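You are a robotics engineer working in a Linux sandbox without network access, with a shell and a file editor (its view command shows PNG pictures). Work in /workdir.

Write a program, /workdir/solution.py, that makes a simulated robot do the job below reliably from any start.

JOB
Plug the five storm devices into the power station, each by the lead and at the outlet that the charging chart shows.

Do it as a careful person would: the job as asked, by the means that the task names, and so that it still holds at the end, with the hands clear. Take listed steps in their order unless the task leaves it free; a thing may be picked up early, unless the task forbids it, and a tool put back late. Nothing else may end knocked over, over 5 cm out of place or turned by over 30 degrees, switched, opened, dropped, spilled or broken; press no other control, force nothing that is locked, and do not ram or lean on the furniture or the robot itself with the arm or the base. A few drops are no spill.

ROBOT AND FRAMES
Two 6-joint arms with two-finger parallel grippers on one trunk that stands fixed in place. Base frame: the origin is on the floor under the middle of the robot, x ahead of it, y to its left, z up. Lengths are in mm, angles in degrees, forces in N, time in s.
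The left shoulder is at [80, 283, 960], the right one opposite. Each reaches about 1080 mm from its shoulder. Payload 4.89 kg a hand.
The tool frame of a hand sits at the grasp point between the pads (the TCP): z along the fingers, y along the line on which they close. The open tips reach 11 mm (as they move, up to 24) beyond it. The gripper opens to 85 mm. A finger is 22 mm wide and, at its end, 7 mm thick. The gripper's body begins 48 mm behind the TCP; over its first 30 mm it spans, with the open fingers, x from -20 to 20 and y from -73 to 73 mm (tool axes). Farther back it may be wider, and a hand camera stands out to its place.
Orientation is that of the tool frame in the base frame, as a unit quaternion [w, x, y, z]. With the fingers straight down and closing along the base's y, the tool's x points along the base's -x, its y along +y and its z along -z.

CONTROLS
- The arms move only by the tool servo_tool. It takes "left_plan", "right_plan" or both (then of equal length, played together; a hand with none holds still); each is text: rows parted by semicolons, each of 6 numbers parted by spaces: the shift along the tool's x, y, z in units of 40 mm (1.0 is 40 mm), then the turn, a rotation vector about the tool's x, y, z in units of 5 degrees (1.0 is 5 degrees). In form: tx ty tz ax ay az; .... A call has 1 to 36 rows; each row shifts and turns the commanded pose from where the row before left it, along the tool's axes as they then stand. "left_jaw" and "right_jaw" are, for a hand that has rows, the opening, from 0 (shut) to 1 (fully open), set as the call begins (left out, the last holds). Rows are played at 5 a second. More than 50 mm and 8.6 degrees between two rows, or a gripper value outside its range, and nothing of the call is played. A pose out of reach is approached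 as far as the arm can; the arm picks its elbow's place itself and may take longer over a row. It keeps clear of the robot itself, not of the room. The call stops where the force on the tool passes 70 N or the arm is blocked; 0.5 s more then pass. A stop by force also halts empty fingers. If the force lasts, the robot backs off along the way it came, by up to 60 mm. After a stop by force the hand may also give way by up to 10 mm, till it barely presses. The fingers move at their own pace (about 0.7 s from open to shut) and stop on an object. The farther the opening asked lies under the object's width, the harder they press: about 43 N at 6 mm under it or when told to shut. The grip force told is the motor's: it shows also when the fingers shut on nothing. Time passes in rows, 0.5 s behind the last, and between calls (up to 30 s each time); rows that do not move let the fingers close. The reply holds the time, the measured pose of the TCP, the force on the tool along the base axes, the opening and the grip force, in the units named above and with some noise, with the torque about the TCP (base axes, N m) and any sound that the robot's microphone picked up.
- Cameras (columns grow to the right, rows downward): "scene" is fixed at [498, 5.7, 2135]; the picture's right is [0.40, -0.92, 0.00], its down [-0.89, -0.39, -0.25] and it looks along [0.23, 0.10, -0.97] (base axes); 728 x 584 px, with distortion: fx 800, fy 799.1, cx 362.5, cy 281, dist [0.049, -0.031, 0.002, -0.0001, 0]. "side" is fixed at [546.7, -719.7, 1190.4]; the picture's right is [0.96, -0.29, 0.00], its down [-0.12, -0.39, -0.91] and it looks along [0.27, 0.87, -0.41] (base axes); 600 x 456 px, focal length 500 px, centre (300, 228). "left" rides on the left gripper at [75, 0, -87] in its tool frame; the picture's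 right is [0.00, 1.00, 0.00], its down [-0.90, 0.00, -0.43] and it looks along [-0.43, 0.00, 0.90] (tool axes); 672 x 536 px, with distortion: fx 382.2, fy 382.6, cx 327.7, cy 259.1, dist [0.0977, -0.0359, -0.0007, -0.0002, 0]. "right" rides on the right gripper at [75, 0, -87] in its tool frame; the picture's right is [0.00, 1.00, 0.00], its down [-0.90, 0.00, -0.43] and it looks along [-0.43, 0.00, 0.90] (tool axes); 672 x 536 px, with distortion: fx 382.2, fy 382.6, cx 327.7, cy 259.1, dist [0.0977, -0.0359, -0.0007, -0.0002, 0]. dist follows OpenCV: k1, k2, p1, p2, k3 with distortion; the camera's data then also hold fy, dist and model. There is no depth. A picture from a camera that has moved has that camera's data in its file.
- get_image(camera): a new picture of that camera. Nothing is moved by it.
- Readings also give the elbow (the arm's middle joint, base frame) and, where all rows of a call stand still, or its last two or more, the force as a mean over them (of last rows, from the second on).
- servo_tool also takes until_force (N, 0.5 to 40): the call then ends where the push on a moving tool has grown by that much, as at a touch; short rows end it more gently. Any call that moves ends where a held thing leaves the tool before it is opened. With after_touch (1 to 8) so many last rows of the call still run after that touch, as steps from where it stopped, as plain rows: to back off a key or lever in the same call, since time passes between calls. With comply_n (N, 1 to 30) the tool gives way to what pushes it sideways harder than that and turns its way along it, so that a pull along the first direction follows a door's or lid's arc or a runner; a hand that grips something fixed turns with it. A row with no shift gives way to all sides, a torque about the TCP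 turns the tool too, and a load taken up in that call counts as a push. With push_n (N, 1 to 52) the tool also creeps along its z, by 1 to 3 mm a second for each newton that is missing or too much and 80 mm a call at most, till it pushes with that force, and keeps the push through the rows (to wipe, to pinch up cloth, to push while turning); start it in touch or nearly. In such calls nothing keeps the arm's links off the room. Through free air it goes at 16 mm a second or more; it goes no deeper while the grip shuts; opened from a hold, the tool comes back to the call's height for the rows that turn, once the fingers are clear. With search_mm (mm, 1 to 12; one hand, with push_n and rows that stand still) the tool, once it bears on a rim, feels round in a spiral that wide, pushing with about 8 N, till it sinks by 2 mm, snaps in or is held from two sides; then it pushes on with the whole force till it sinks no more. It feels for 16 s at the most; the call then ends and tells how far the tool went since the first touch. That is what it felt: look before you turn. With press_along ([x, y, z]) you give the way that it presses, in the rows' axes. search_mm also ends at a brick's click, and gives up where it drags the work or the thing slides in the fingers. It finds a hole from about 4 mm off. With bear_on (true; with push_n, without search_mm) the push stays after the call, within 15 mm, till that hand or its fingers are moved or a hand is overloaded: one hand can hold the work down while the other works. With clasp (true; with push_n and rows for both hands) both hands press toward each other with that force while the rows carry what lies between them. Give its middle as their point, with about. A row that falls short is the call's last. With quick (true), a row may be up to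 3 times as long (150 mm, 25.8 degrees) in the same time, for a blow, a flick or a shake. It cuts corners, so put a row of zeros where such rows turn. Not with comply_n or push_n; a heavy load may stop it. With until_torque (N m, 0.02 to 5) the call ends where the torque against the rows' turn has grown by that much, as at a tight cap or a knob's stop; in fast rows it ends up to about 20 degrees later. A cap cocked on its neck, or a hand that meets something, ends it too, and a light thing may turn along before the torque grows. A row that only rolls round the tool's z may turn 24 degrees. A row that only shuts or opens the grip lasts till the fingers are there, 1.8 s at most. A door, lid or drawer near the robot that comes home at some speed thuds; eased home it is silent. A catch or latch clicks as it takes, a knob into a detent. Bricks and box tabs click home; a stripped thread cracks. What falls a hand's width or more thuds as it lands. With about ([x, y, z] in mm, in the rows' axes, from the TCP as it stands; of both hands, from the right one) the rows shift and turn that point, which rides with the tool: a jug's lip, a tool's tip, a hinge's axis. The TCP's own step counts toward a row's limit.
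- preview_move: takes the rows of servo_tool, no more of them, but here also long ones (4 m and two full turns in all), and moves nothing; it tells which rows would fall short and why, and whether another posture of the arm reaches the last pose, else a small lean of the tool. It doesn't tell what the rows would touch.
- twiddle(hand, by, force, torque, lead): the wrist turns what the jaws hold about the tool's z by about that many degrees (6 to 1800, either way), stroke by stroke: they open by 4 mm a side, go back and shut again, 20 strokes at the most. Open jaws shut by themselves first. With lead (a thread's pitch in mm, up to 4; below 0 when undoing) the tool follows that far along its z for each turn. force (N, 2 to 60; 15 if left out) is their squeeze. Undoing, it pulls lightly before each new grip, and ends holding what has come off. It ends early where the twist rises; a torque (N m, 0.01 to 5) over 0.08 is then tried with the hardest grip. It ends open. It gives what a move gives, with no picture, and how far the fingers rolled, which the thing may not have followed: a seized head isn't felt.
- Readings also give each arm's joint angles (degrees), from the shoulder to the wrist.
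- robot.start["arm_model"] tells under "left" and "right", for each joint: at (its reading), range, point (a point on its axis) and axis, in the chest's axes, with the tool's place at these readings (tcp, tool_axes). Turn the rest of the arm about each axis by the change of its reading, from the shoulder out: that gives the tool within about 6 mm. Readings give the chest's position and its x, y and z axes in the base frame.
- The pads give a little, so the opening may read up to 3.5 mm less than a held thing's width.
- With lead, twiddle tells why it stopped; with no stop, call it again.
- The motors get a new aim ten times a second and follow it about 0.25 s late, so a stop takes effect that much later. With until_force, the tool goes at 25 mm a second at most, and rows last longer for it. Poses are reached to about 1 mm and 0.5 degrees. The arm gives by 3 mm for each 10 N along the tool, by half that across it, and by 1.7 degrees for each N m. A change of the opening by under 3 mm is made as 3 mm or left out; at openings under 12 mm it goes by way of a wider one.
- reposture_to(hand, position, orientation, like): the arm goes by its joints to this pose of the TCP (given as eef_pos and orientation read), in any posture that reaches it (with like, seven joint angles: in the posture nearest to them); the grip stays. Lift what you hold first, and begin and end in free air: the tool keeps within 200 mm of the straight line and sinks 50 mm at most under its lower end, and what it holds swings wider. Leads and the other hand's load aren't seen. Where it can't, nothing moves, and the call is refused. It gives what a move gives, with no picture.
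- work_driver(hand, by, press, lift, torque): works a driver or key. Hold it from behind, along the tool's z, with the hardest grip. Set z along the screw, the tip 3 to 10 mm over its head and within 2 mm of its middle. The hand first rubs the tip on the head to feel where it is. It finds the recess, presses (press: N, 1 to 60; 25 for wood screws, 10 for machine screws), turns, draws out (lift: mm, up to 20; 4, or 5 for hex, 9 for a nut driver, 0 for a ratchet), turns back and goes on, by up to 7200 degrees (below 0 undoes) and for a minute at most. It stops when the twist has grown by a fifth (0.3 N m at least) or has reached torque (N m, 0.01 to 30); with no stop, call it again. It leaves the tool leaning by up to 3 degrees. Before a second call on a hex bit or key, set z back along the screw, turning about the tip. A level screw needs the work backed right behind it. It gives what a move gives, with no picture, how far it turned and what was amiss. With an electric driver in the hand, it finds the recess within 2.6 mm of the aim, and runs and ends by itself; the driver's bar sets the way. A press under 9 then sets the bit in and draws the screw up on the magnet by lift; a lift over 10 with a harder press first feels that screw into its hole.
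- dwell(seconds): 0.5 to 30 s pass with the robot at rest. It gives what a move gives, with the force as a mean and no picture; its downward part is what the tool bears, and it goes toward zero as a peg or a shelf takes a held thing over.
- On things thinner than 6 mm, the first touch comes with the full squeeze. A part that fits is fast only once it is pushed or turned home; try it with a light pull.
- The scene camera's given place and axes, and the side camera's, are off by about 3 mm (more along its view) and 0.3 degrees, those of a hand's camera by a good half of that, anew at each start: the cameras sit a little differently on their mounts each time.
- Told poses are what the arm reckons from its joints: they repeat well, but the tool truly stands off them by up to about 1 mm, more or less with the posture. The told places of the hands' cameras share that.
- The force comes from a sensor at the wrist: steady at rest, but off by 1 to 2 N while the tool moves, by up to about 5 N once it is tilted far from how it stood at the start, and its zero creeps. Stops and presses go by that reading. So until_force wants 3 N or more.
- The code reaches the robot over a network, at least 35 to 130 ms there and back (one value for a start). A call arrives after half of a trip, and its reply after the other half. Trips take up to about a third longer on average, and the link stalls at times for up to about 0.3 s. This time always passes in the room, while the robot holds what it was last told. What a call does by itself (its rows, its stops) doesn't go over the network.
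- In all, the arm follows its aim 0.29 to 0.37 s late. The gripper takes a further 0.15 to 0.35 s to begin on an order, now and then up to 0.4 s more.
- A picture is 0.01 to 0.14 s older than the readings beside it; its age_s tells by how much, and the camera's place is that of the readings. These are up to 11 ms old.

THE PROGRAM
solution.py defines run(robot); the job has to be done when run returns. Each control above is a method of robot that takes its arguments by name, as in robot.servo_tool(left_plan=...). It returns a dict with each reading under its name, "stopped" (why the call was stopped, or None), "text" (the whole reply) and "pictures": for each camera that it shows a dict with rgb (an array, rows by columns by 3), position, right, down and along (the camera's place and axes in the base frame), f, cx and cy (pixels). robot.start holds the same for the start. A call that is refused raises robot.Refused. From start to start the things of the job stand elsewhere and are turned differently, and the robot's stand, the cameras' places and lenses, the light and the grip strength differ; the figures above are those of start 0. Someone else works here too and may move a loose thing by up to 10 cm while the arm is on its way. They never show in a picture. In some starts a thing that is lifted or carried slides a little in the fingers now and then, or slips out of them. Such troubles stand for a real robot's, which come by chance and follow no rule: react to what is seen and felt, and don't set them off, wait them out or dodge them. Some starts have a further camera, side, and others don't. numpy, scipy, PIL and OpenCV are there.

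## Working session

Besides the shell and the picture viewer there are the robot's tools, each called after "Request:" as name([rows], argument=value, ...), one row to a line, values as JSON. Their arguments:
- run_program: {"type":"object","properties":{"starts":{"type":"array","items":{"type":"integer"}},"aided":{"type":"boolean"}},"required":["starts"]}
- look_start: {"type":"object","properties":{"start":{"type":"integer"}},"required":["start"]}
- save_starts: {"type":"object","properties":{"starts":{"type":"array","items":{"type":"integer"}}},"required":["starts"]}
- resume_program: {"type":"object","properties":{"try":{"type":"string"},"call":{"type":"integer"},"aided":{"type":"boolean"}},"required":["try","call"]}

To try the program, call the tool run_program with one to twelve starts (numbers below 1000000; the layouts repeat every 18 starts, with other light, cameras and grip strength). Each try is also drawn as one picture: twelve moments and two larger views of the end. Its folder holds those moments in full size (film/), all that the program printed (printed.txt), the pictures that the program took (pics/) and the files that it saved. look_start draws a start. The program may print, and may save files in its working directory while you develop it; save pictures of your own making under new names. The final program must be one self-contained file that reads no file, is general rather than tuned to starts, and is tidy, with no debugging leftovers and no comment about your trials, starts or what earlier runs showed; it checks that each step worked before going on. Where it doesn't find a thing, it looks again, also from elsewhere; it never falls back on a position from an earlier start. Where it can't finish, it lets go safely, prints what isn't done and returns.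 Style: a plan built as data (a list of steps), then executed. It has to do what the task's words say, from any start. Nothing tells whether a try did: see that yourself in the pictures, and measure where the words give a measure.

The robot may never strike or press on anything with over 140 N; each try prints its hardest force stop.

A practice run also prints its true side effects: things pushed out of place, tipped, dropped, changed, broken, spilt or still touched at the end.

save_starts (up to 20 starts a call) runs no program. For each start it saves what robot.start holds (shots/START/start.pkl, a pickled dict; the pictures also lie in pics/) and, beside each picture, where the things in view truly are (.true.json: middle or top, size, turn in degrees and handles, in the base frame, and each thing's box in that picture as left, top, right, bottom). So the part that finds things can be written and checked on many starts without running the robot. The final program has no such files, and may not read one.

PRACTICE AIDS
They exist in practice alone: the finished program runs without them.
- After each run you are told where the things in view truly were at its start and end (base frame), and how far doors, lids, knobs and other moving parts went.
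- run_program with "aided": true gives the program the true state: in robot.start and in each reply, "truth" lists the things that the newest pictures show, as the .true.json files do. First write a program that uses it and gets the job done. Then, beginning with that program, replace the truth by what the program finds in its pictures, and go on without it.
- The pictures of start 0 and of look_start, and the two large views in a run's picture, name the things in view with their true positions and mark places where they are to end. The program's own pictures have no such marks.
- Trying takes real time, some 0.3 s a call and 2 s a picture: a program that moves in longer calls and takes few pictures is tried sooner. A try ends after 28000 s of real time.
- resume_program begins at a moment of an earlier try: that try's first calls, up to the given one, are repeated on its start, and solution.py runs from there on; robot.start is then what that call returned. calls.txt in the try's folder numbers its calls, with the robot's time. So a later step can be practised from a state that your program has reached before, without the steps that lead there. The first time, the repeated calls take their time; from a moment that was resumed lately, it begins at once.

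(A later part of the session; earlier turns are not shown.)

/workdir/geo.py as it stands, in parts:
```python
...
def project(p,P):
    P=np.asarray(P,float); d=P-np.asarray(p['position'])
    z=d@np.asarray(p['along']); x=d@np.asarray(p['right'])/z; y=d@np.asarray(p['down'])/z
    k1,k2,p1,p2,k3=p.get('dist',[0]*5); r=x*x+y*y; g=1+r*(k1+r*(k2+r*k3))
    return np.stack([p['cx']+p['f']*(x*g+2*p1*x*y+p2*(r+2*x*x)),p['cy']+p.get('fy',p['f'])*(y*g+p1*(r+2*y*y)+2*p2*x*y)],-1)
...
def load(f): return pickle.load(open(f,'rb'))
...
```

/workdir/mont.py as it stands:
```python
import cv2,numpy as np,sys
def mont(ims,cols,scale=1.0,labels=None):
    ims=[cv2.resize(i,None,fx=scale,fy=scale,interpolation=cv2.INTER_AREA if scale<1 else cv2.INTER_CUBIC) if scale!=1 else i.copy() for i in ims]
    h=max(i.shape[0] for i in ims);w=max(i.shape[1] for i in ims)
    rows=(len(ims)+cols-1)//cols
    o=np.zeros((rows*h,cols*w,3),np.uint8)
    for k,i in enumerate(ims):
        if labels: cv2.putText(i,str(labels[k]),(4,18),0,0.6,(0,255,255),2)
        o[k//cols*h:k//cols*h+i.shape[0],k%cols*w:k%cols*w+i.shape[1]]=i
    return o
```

View /workdir/v/a.png

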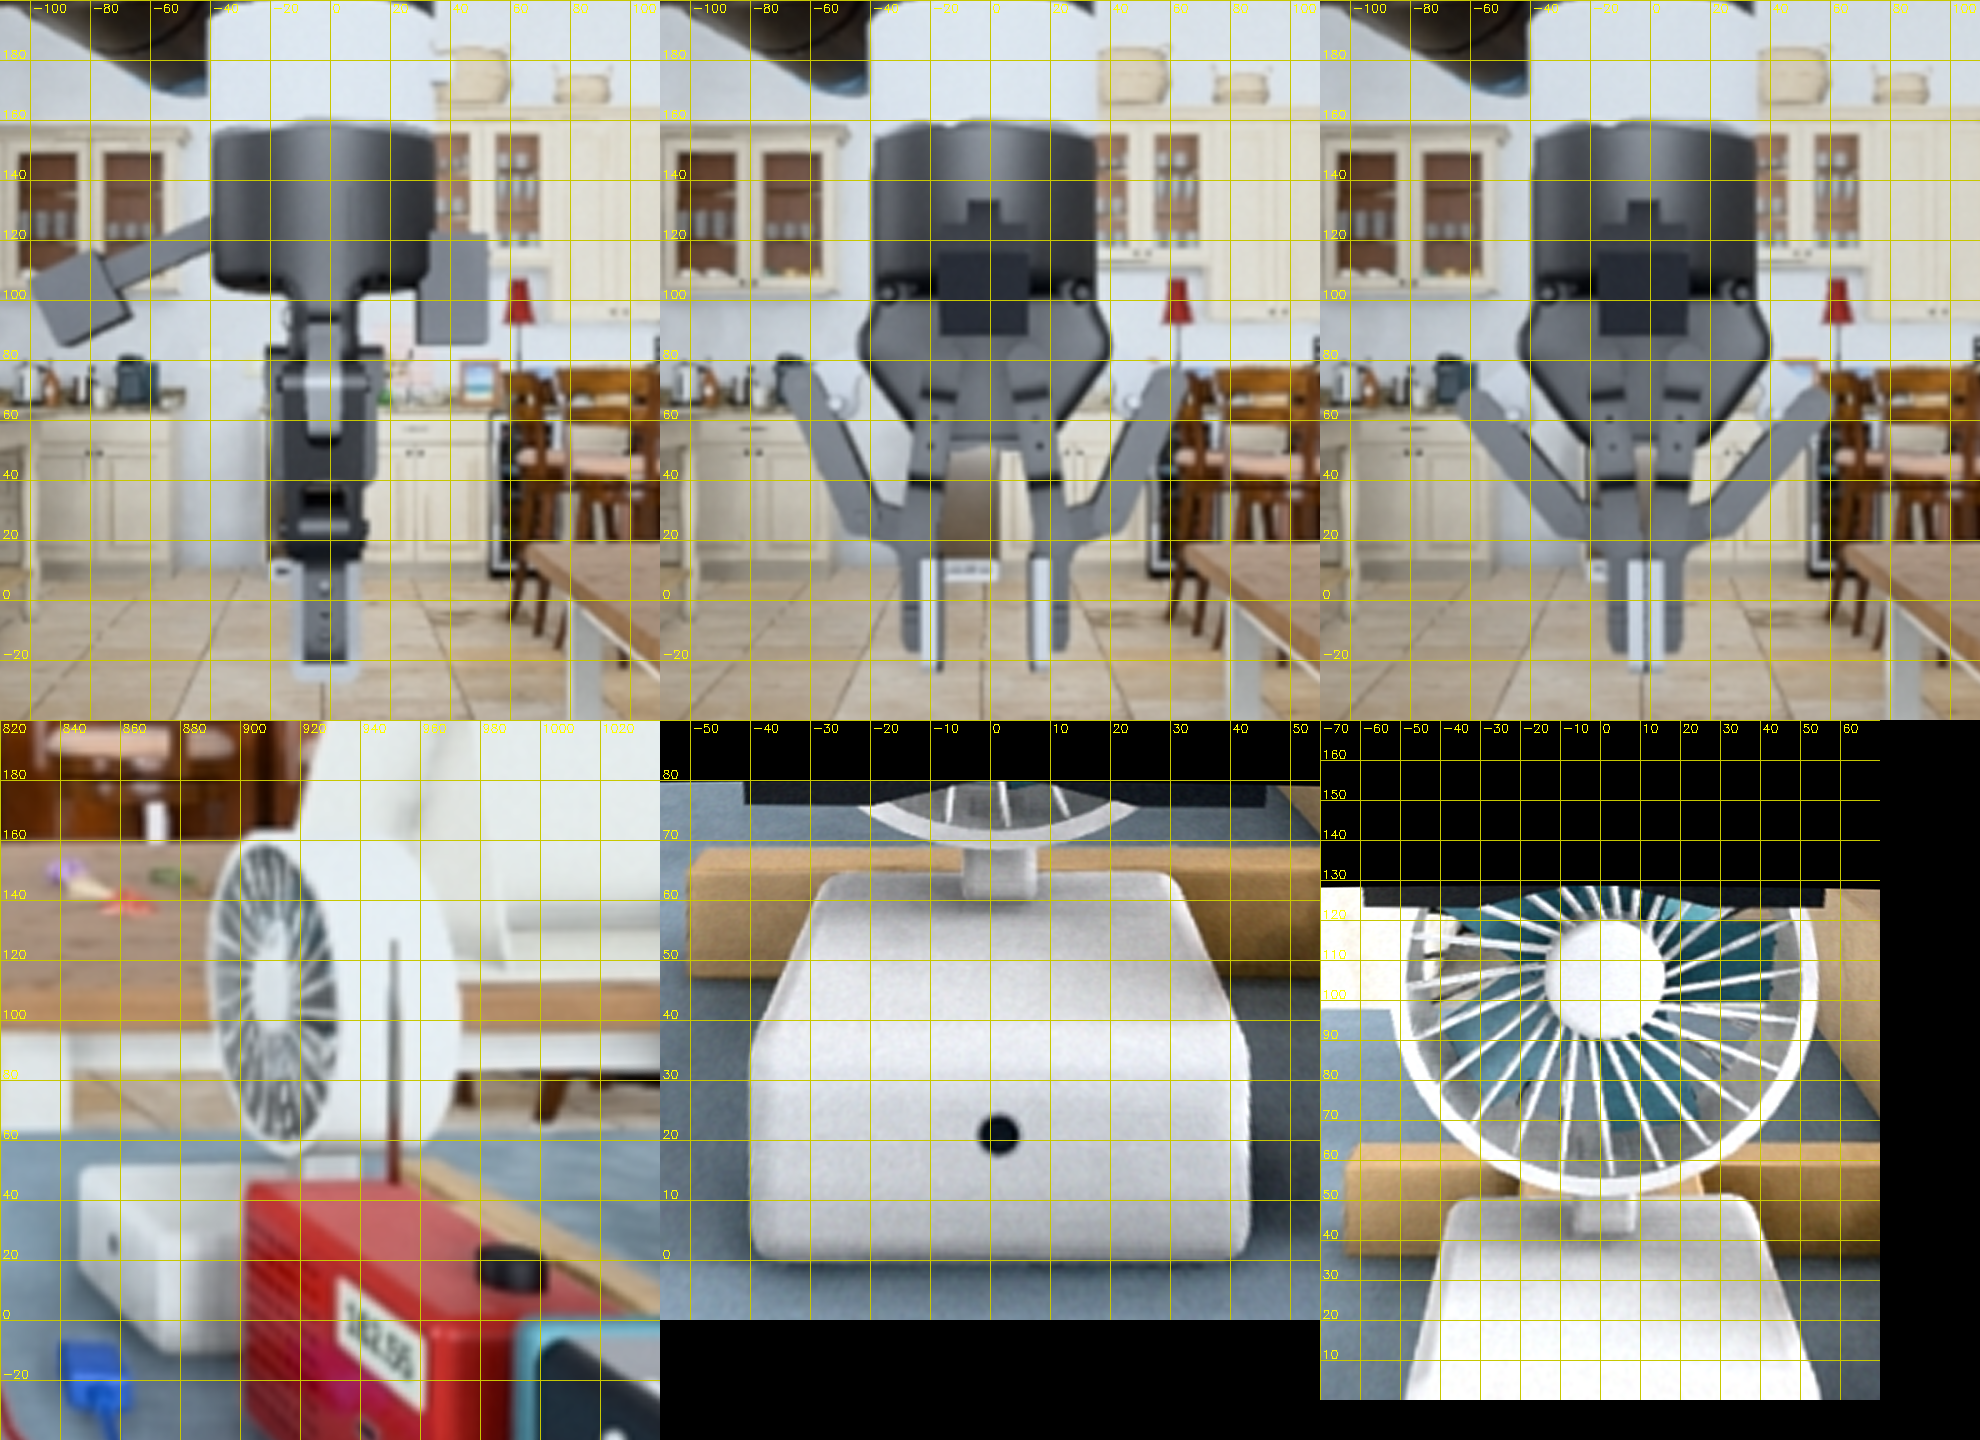

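```bash
cd /workdir; cat > colstat.py <<'E'
from geo import *
from collections import defaultdict
S=defaultdict(list); TT=[]
for s in range(38):
    d=load(f'shots/{s}/start.pkl')
    for c in ('left','right'):
        p=d['pictures'][c]; im=p['rgb'].astype(np.float32)
        X,Y=np.meshgrid(np.arange(640,840,8.),np.arange(-400,450,8.)); uv=project(p,np.stack([X,Y,X*0+740],-1).reshape(-1,3))
        ok=(uv[:,0]>5)&(uv[:,0]<666)&(uv[:,1]>5)&(uv[:,1]<315)
        T=np.median(im[uv[ok,1].astype(int),uv[ok,0].astype(int)],0); TT.append(T)
        n=im*(np.array([135,160,180])/T)
        for t in json.load(open(f'shots/{s}/pics/000_{c}.true.json'))['things']:
            if 'plug' in t['name']:
                a=np.radians(t['yaw']+90); P=np.array(t['centre'])+[2*np.cos(a),2*np.sin(a),4]
                u,v=project(p,P)
                if 5<u<666 and 5<v<315: S[t['name'].split()[0]].append(n[int(v)-1:int(v)+2,int(u)-1:int(u)+2].reshape(-1,3).mean(0))
        tb=n[uv[ok,1].astype(int),uv[ok,0].astype(int)]
        S['table_lo'].append(np.percentile(tb,15,axis=0)); S['table_hi'].append(np.percentile(tb,90,axis=0))
print('T',np.percentile(TT,[0,10,50,90,100],axis=0).round())
for k,v in S.items():
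    v=np.array(v); hsv=cv2.cvtColor((v[None]/255).astype(np.float32),cv2.COLOR_RGB2HSV)[0]
    print(k,len(v),'rgb',np.percentile(v,[0,50,100],axis=0).round().tolist(),'hsv',np.percentile(hsv,[0,5,50,95,100],axis=0).round(2).T.tolist())
E
python colstat.py; python -c "
from mont import *
L=[0,11,14,15,21,32]
ims=[cv2.imread(f'shots/{s}/pics/000_left.png')[300:470,110:260] for s in L]
cv2.imwrite(f'v/a.png',mont(ims,3,4,L))"
```

```text
T [[111. 131. 143.]
 [130. 153. 168.]
 [154. 182. 199.]
 [176. 204. 223.]
 [196. 223. 244.]]
red 38 rgb [[28.0, 28.0, 25.0], [179.0, 45.0, 39.0], [206.0, 96.0, 99.0]] hsv [[0.21, 0.94, 2.96, 359.03, 359.43], [0.06, 0.56, 0.77, 0.83, 0.86], [0.11, 0.65, 0.7, 0.77, 0.81]]
blue 22 rgb [[19.0, 80.0, 169.0], [31.0, 91.0, 190.0], [51.0, 104.0, 204.0]] hsv [[215.57, 216.44, 217.42, 218.96, 219.33], [0.73, 0.75, 0.83, 0.87, 0.89], [0.66, 0.67, 0.74, 0.8, 0.8]]
green 46 rgb [[33.0, 136.0, 67.0], [41.0, 145.0, 75.0], [71.0, 169.0, 105.0]] hsv [[136.54, 137.56, 139.62, 141.7, 142.11], [0.57, 0.65, 0.72, 0.76, 0.77], [0.53, 0.54, 0.57, 0.62, 0.66]]
white 65 rgb [[176.0, 182.0, 188.0], [205.0, 210.0, 217.0], [243.0, 250.0, 258.0]] hsv [[144.51, 199.31, 213.04, 227.24, 264.73], [0.01, 0.03, 0.06, 0.09, 0.1], [0.74, 0.77, 0.85, 0.92, 1.01]]
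orange 95 rgb [[176.0, 110.0, 21.0], [208.0, 123.0, 56.0], [235.0, 138.0, 101.0]] hsv [[21.49, 22.29, 26.56, 28.89, 30.21], [0.46, 0.54, 0.73, 0.86, 0.91], [0.69, 0.73, 0.81, 0.9, 0.92]]
table_lo 76 rgb [[106.0, 126.0, 136.0], [123.0, 141.0, 155.0], [132.0, 154.0, 173.0]] hsv [[192.61, 201.94, 207.01, 212.75, 215.25], [0.15, 0.18, 0.22, 0.25, 0.27], [0.53, 0.57, 0.61, 0.67, 0.68]]
table_hi 76 rgb [[138.0, 163.0, 182.0], [146.0, 171.0, 192.0], [162.0, 187.0, 209.0]] hsv [[201.4, 206.1, 207.35, 208.73, 209.77], [0.19, 0.21, 0.24, 0.25, 0.26], [0.72, 0.73, 0.75, 0.8, 0.82]]
```

View /workdir/v/a.png

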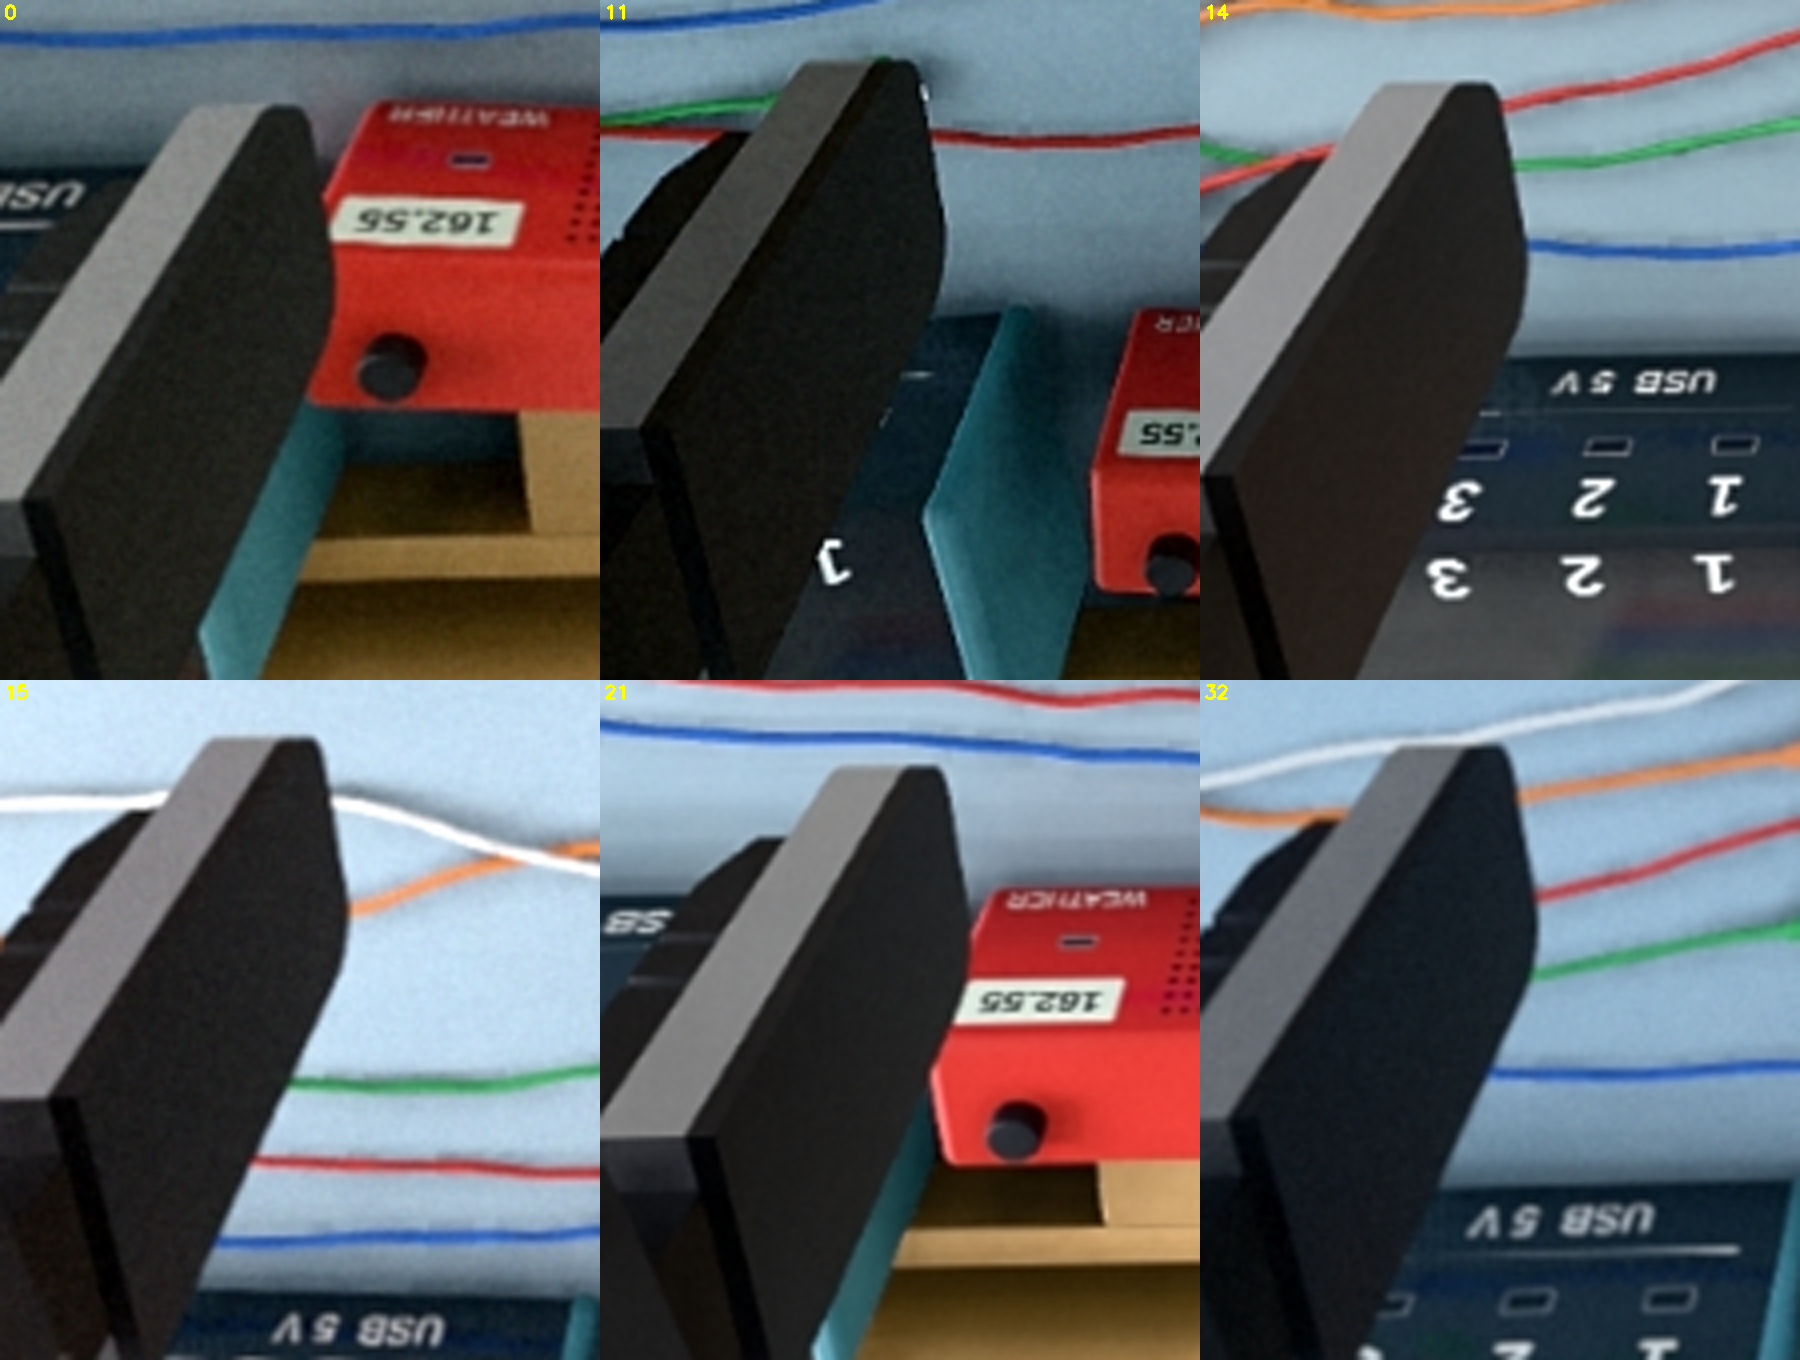

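```bash
cd /workdir && ls && cat base.py && cat geo.py && cat show.py && cat mont.py
```

```text
base.py
colstat.py
geo.py
mont.py
pics
runs
shots
show.py
solution.py
start0
v
import numpy as np, cv2, pickle, time
from scipy.spatial.transform import Rotation as Rot
np.set_printoptions(suppress=True,linewidth=200)
def pose_of(r,h):
    w,x,y,z=r[h+'_orientation']
    return np.array(r[h+'_eef_pos'],float),Rot.from_quat([x,y,z,w]).as_matrix()
def aim(yaw,tilt,roll=0):
    return (Rot.from_euler('z',yaw,degrees=True)*Rot.from_euler('x',roll,degrees=True)*Rot.from_euler('y',-tilt,degrees=True)).as_matrix()@np.diag([-1.,1,-1])
def rows_to(p0,R0,p1,R1,step=45,turn=8,n=None):
    rv=Rot.from_matrix(R0.T@R1).as_rotvec()
    if n is None: n=max(1,int(np.ceil(max(np.linalg.norm(p1-p0)/step,np.degrees(np.linalg.norm(rv))/turn))))
    out=[]
    for i in range(n):
        Ri=R0@Rot.from_rotvec(rv*i/n).as_matrix()
        out.append(np.r_[Ri.T@(p1-p0)/n/40,np.degrees(rv)/n/5])
    return out
def txt(rows): return '; '.join(' '.join(f'{v:.5f}' for v in r) for r in rows)
def extra(r): return [l for l in r['text'].split('\n') if not l.startswith(('t:','left_','right_','chest','left joints','right joints'))]
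class B:
    def __init__(s,robot):
        s.robot=robot; s.r=robot.start; s.n=0
        if 'left_eef_pos' not in s.r: s.r=robot.dwell(seconds=0.5)
        s.c={h:pose_of(s.r,h) for h in ('left','right')}
    def go(s,h,p,R,jaw=None,step=45,turn=8,still=0,quiet=False,**kw):
        p0,R0=s.c[h]; p=np.array(p,float)
        rows=rows_to(p0,R0,p,R,step,turn)+[np.zeros(6)]*still
        while rows:
            a={h+'_plan':txt(rows[:36])}
            if jaw is not None: a[h+'_jaw']=jaw
            t=time.time()
            s.r=s.robot.servo_tool(**a,**kw); rows=rows[36:]
            q,Q=pose_of(s.r,h)
            if not quiet: print('go',h,np.round(p,1),'err',np.round(q-p,1),np.round(Rot.from_matrix(Q@R.T).as_rotvec(degrees=True),1),'t',s.r['t'],'F',s.r[h+'_wrist_force'],'open',s.r[h+'_opening'],extra(s.r),round(time.time()-t,1))
            if s.r['stopped']: break
        s.c[h]=pose_of(s.r,h) if s.r['stopped'] or 'push_n' in kw else (p,R)
        return s.r
    def pic(s,c,name=None):
        r=s.robot.get_image(camera=c)
        p=r['pictures'][c]
        s.n+=1
        pickle.dump(dict(pic=p,read={k:v for k,v in s.r.items() if k!='pictures'},truth=r.get('truth')),open(f'p{s.n:03d}_{name or c}.pkl','wb'))
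        return r
import numpy as np, cv2, pickle, glob, json
def project(p,P):
    P=np.asarray(P,float); d=P-np.asarray(p['position'])
    z=d@np.asarray(p['along']); x=d@np.asarray(p['right'])/z; y=d@np.asarray(p['down'])/z
    k1,k2,p1,p2,k3=p.get('dist',[0]*5); r=x*x+y*y; g=1+r*(k1+r*(k2+r*k3))
    return np.stack([p['cx']+p['f']*(x*g+2*p1*x*y+p2*(r+2*x*x)),p['cy']+p.get('fy',p['f'])*(y*g+p1*(r+2*y*y)+2*p2*x*y)],-1)
def ray(p,uv):
    uv=np.asarray(uv,float); xd=(uv[...,0]-p['cx'])/p['f']; yd=(uv[...,1]-p['cy'])/p.get('fy',p['f'])
    k1,k2,p1,p2,k3=p.get('dist',[0]*5); x,y=xd,yd
    for _ in range(8):
        r=x*x+y*y; g=1+r*(k1+r*(k2+r*k3))
        x,y=(xd-2*p1*x*y-p2*(r+2*x*x))/g,(yd-p1*(r+2*y*y)-2*p2*x*y)/g
    d=x[...,None]*np.asarray(p['right'])+y[...,None]*np.asarray(p['down'])+np.asarray(p['along'])
    return d/np.linalg.norm(d,axis=-1,keepdims=True)
def rect(p,o,u,v,w,h,s):
    a,b=np.meshgrid(np.arange(int(w*s))/s,np.arange(int(h*s))/s)
    P=np.asarray(o)+a[...,None]*np.asarray(u)+b[...,None]*np.asarray(v)
    m=project(p,P).astype(np.float32)
    return cv2.remap(p['rgb'],m[...,0],m[...,1],cv2.INTER_CUBIC)
def tri(ps,uvs):
    A=np.zeros((3,3));b=np.zeros(3)
    for p,uv in zip(ps,uvs):
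        d=ray(p,uv);M=np.eye(3)-np.outer(d,d);A+=M;b+=M@np.asarray(p['position'])
    X=np.linalg.solve(A,b)
    return X,[np.round(project(p,X)-uv,2) for p,uv in zip(ps,uvs)]
def load(f): return pickle.load(open(f,'rb'))
def loadpng(f):
    p=json.load(open(f[:-4]+'.json')); p={k:(np.array(v) if isinstance(v,list) else v) for k,v in p.items()}
    p['rgb']=np.ascontiguousarray(cv2.imread(f)[...,::-1]); return p
def grid(im,s,x0,y0,step=10,flipy=False):
    im=np.ascontiguousarray(im[...,::-1]); h,w=im.shape[:2]
    for a in range(int(np.ceil(x0/step))*step,int(x0+w/s),step):
        cv2.line(im,(int((a-x0)*s),0),(int((a-x0)*s),h),(0,200,200),1); cv2.putText(im,str(a),(int((a-x0)*s)+2,12),0,0.4,(0,255,255))
    for b in range(int(np.ceil(y0/step))*step,int(y0+h/s),step):
        cv2.line(im,(0,int((b-y0)*s)),(w,int((b-y0)*s)),(0,200,200),1); cv2.putText(im,str(-b if flipy else b),(2,int((b-y0)*s)-2),0,0.4,(0,255,255))
    return im
import sys,glob
from geo import *; from mont import mont
def show(run,pat='',cols=3,scale=1.0,out='v/a.png',sel=None):
    f=[x for x in sorted(glob.glob(f'runs/{run}*/p*.pkl')) if pat in x]
    if sel: f=[x for x in f if int(x.split('/p')[-1][:3]) in sel]
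    ims=[]
    for x in f:
        p=load(x)['pic']; im=p['rgb'][...,::-1]
        if im.shape[1]==672: im=im[::-1,::-1]
        ims.append(np.ascontiguousarray(im))
    cv2.imwrite(out,mont(ims,cols,scale,[x.split('/')[-1][:-4] for x in f]))
if __name__=='__main__':
    show(sys.argv[1],cols=int(sys.argv[2]),scale=float(sys.argv[3]),sel=[int(a) for a in sys.argv[4:]] or None)
import cv2,numpy as np,sys
def mont(ims,cols,scale=1.0,labels=None):
    ims=[cv2.resize(i,None,fx=scale,fy=scale,interpolation=cv2.INTER_AREA if scale<1 else cv2.INTER_CUBIC) if scale!=1 else i.copy() for i in ims]
    h=max(i.shape[0] for i in ims);w=max(i.shape[1] for i in ims)
    rows=(len(ims)+cols-1)//cols
    o=np.zeros((rows*h,cols*w,3),np.uint8)
    for k,i in enumerate(ims):
        if labels: cv2.putText(i,str(labels[k]),(4,18),0,0.6,(0,255,255),2)
        o[k//cols*h:k//cols*h+i.shape[0],k%cols*w:k%cols*w+i.shape[1]]=i
    return o
```

View /workdir/start0/pics/000_scene.png

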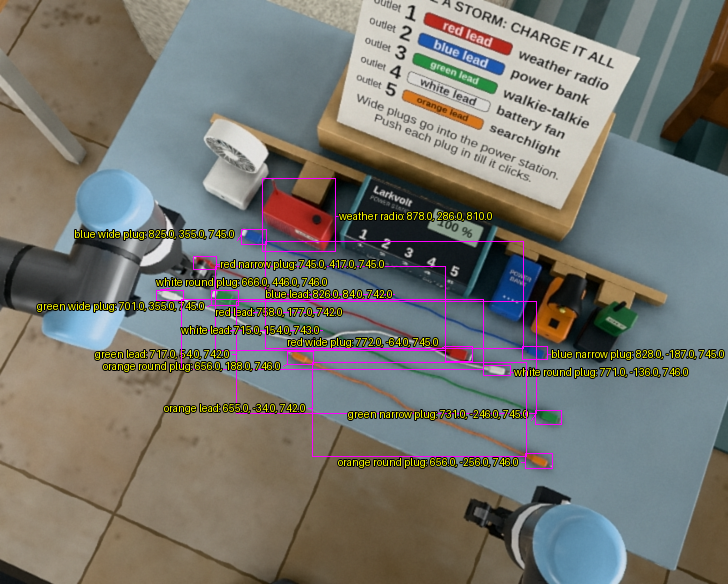

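```bash
cd /workdir && ls runs runs/012_start3 && python show.py 012_start3 3 0.8
```

```text
runs:
002_start9
003_start0
004_start0
005_start0
006_start0
007_start0
008_start0
009_start0
010_start0
012_start13
012_start14
012_start2
012_start3

runs/012_start3:
calls.txt
film
film.png
p001_gripx.pkl
p002_gripy.pkl
p003_gripy.pkl
p004_survey.pkl
p005_survey.pkl
p006_near.pkl
p007_near.pkl
p008_near.pkl
p009_near.pkl
p010_near.pkl
p011_near.pkl
p012_after.pkl
p013_after.pkl
p014_after.pkl
p015_after.pkl
p016_after.pkl
p017_after.pkl
pics
printed.txt
solution.py
```

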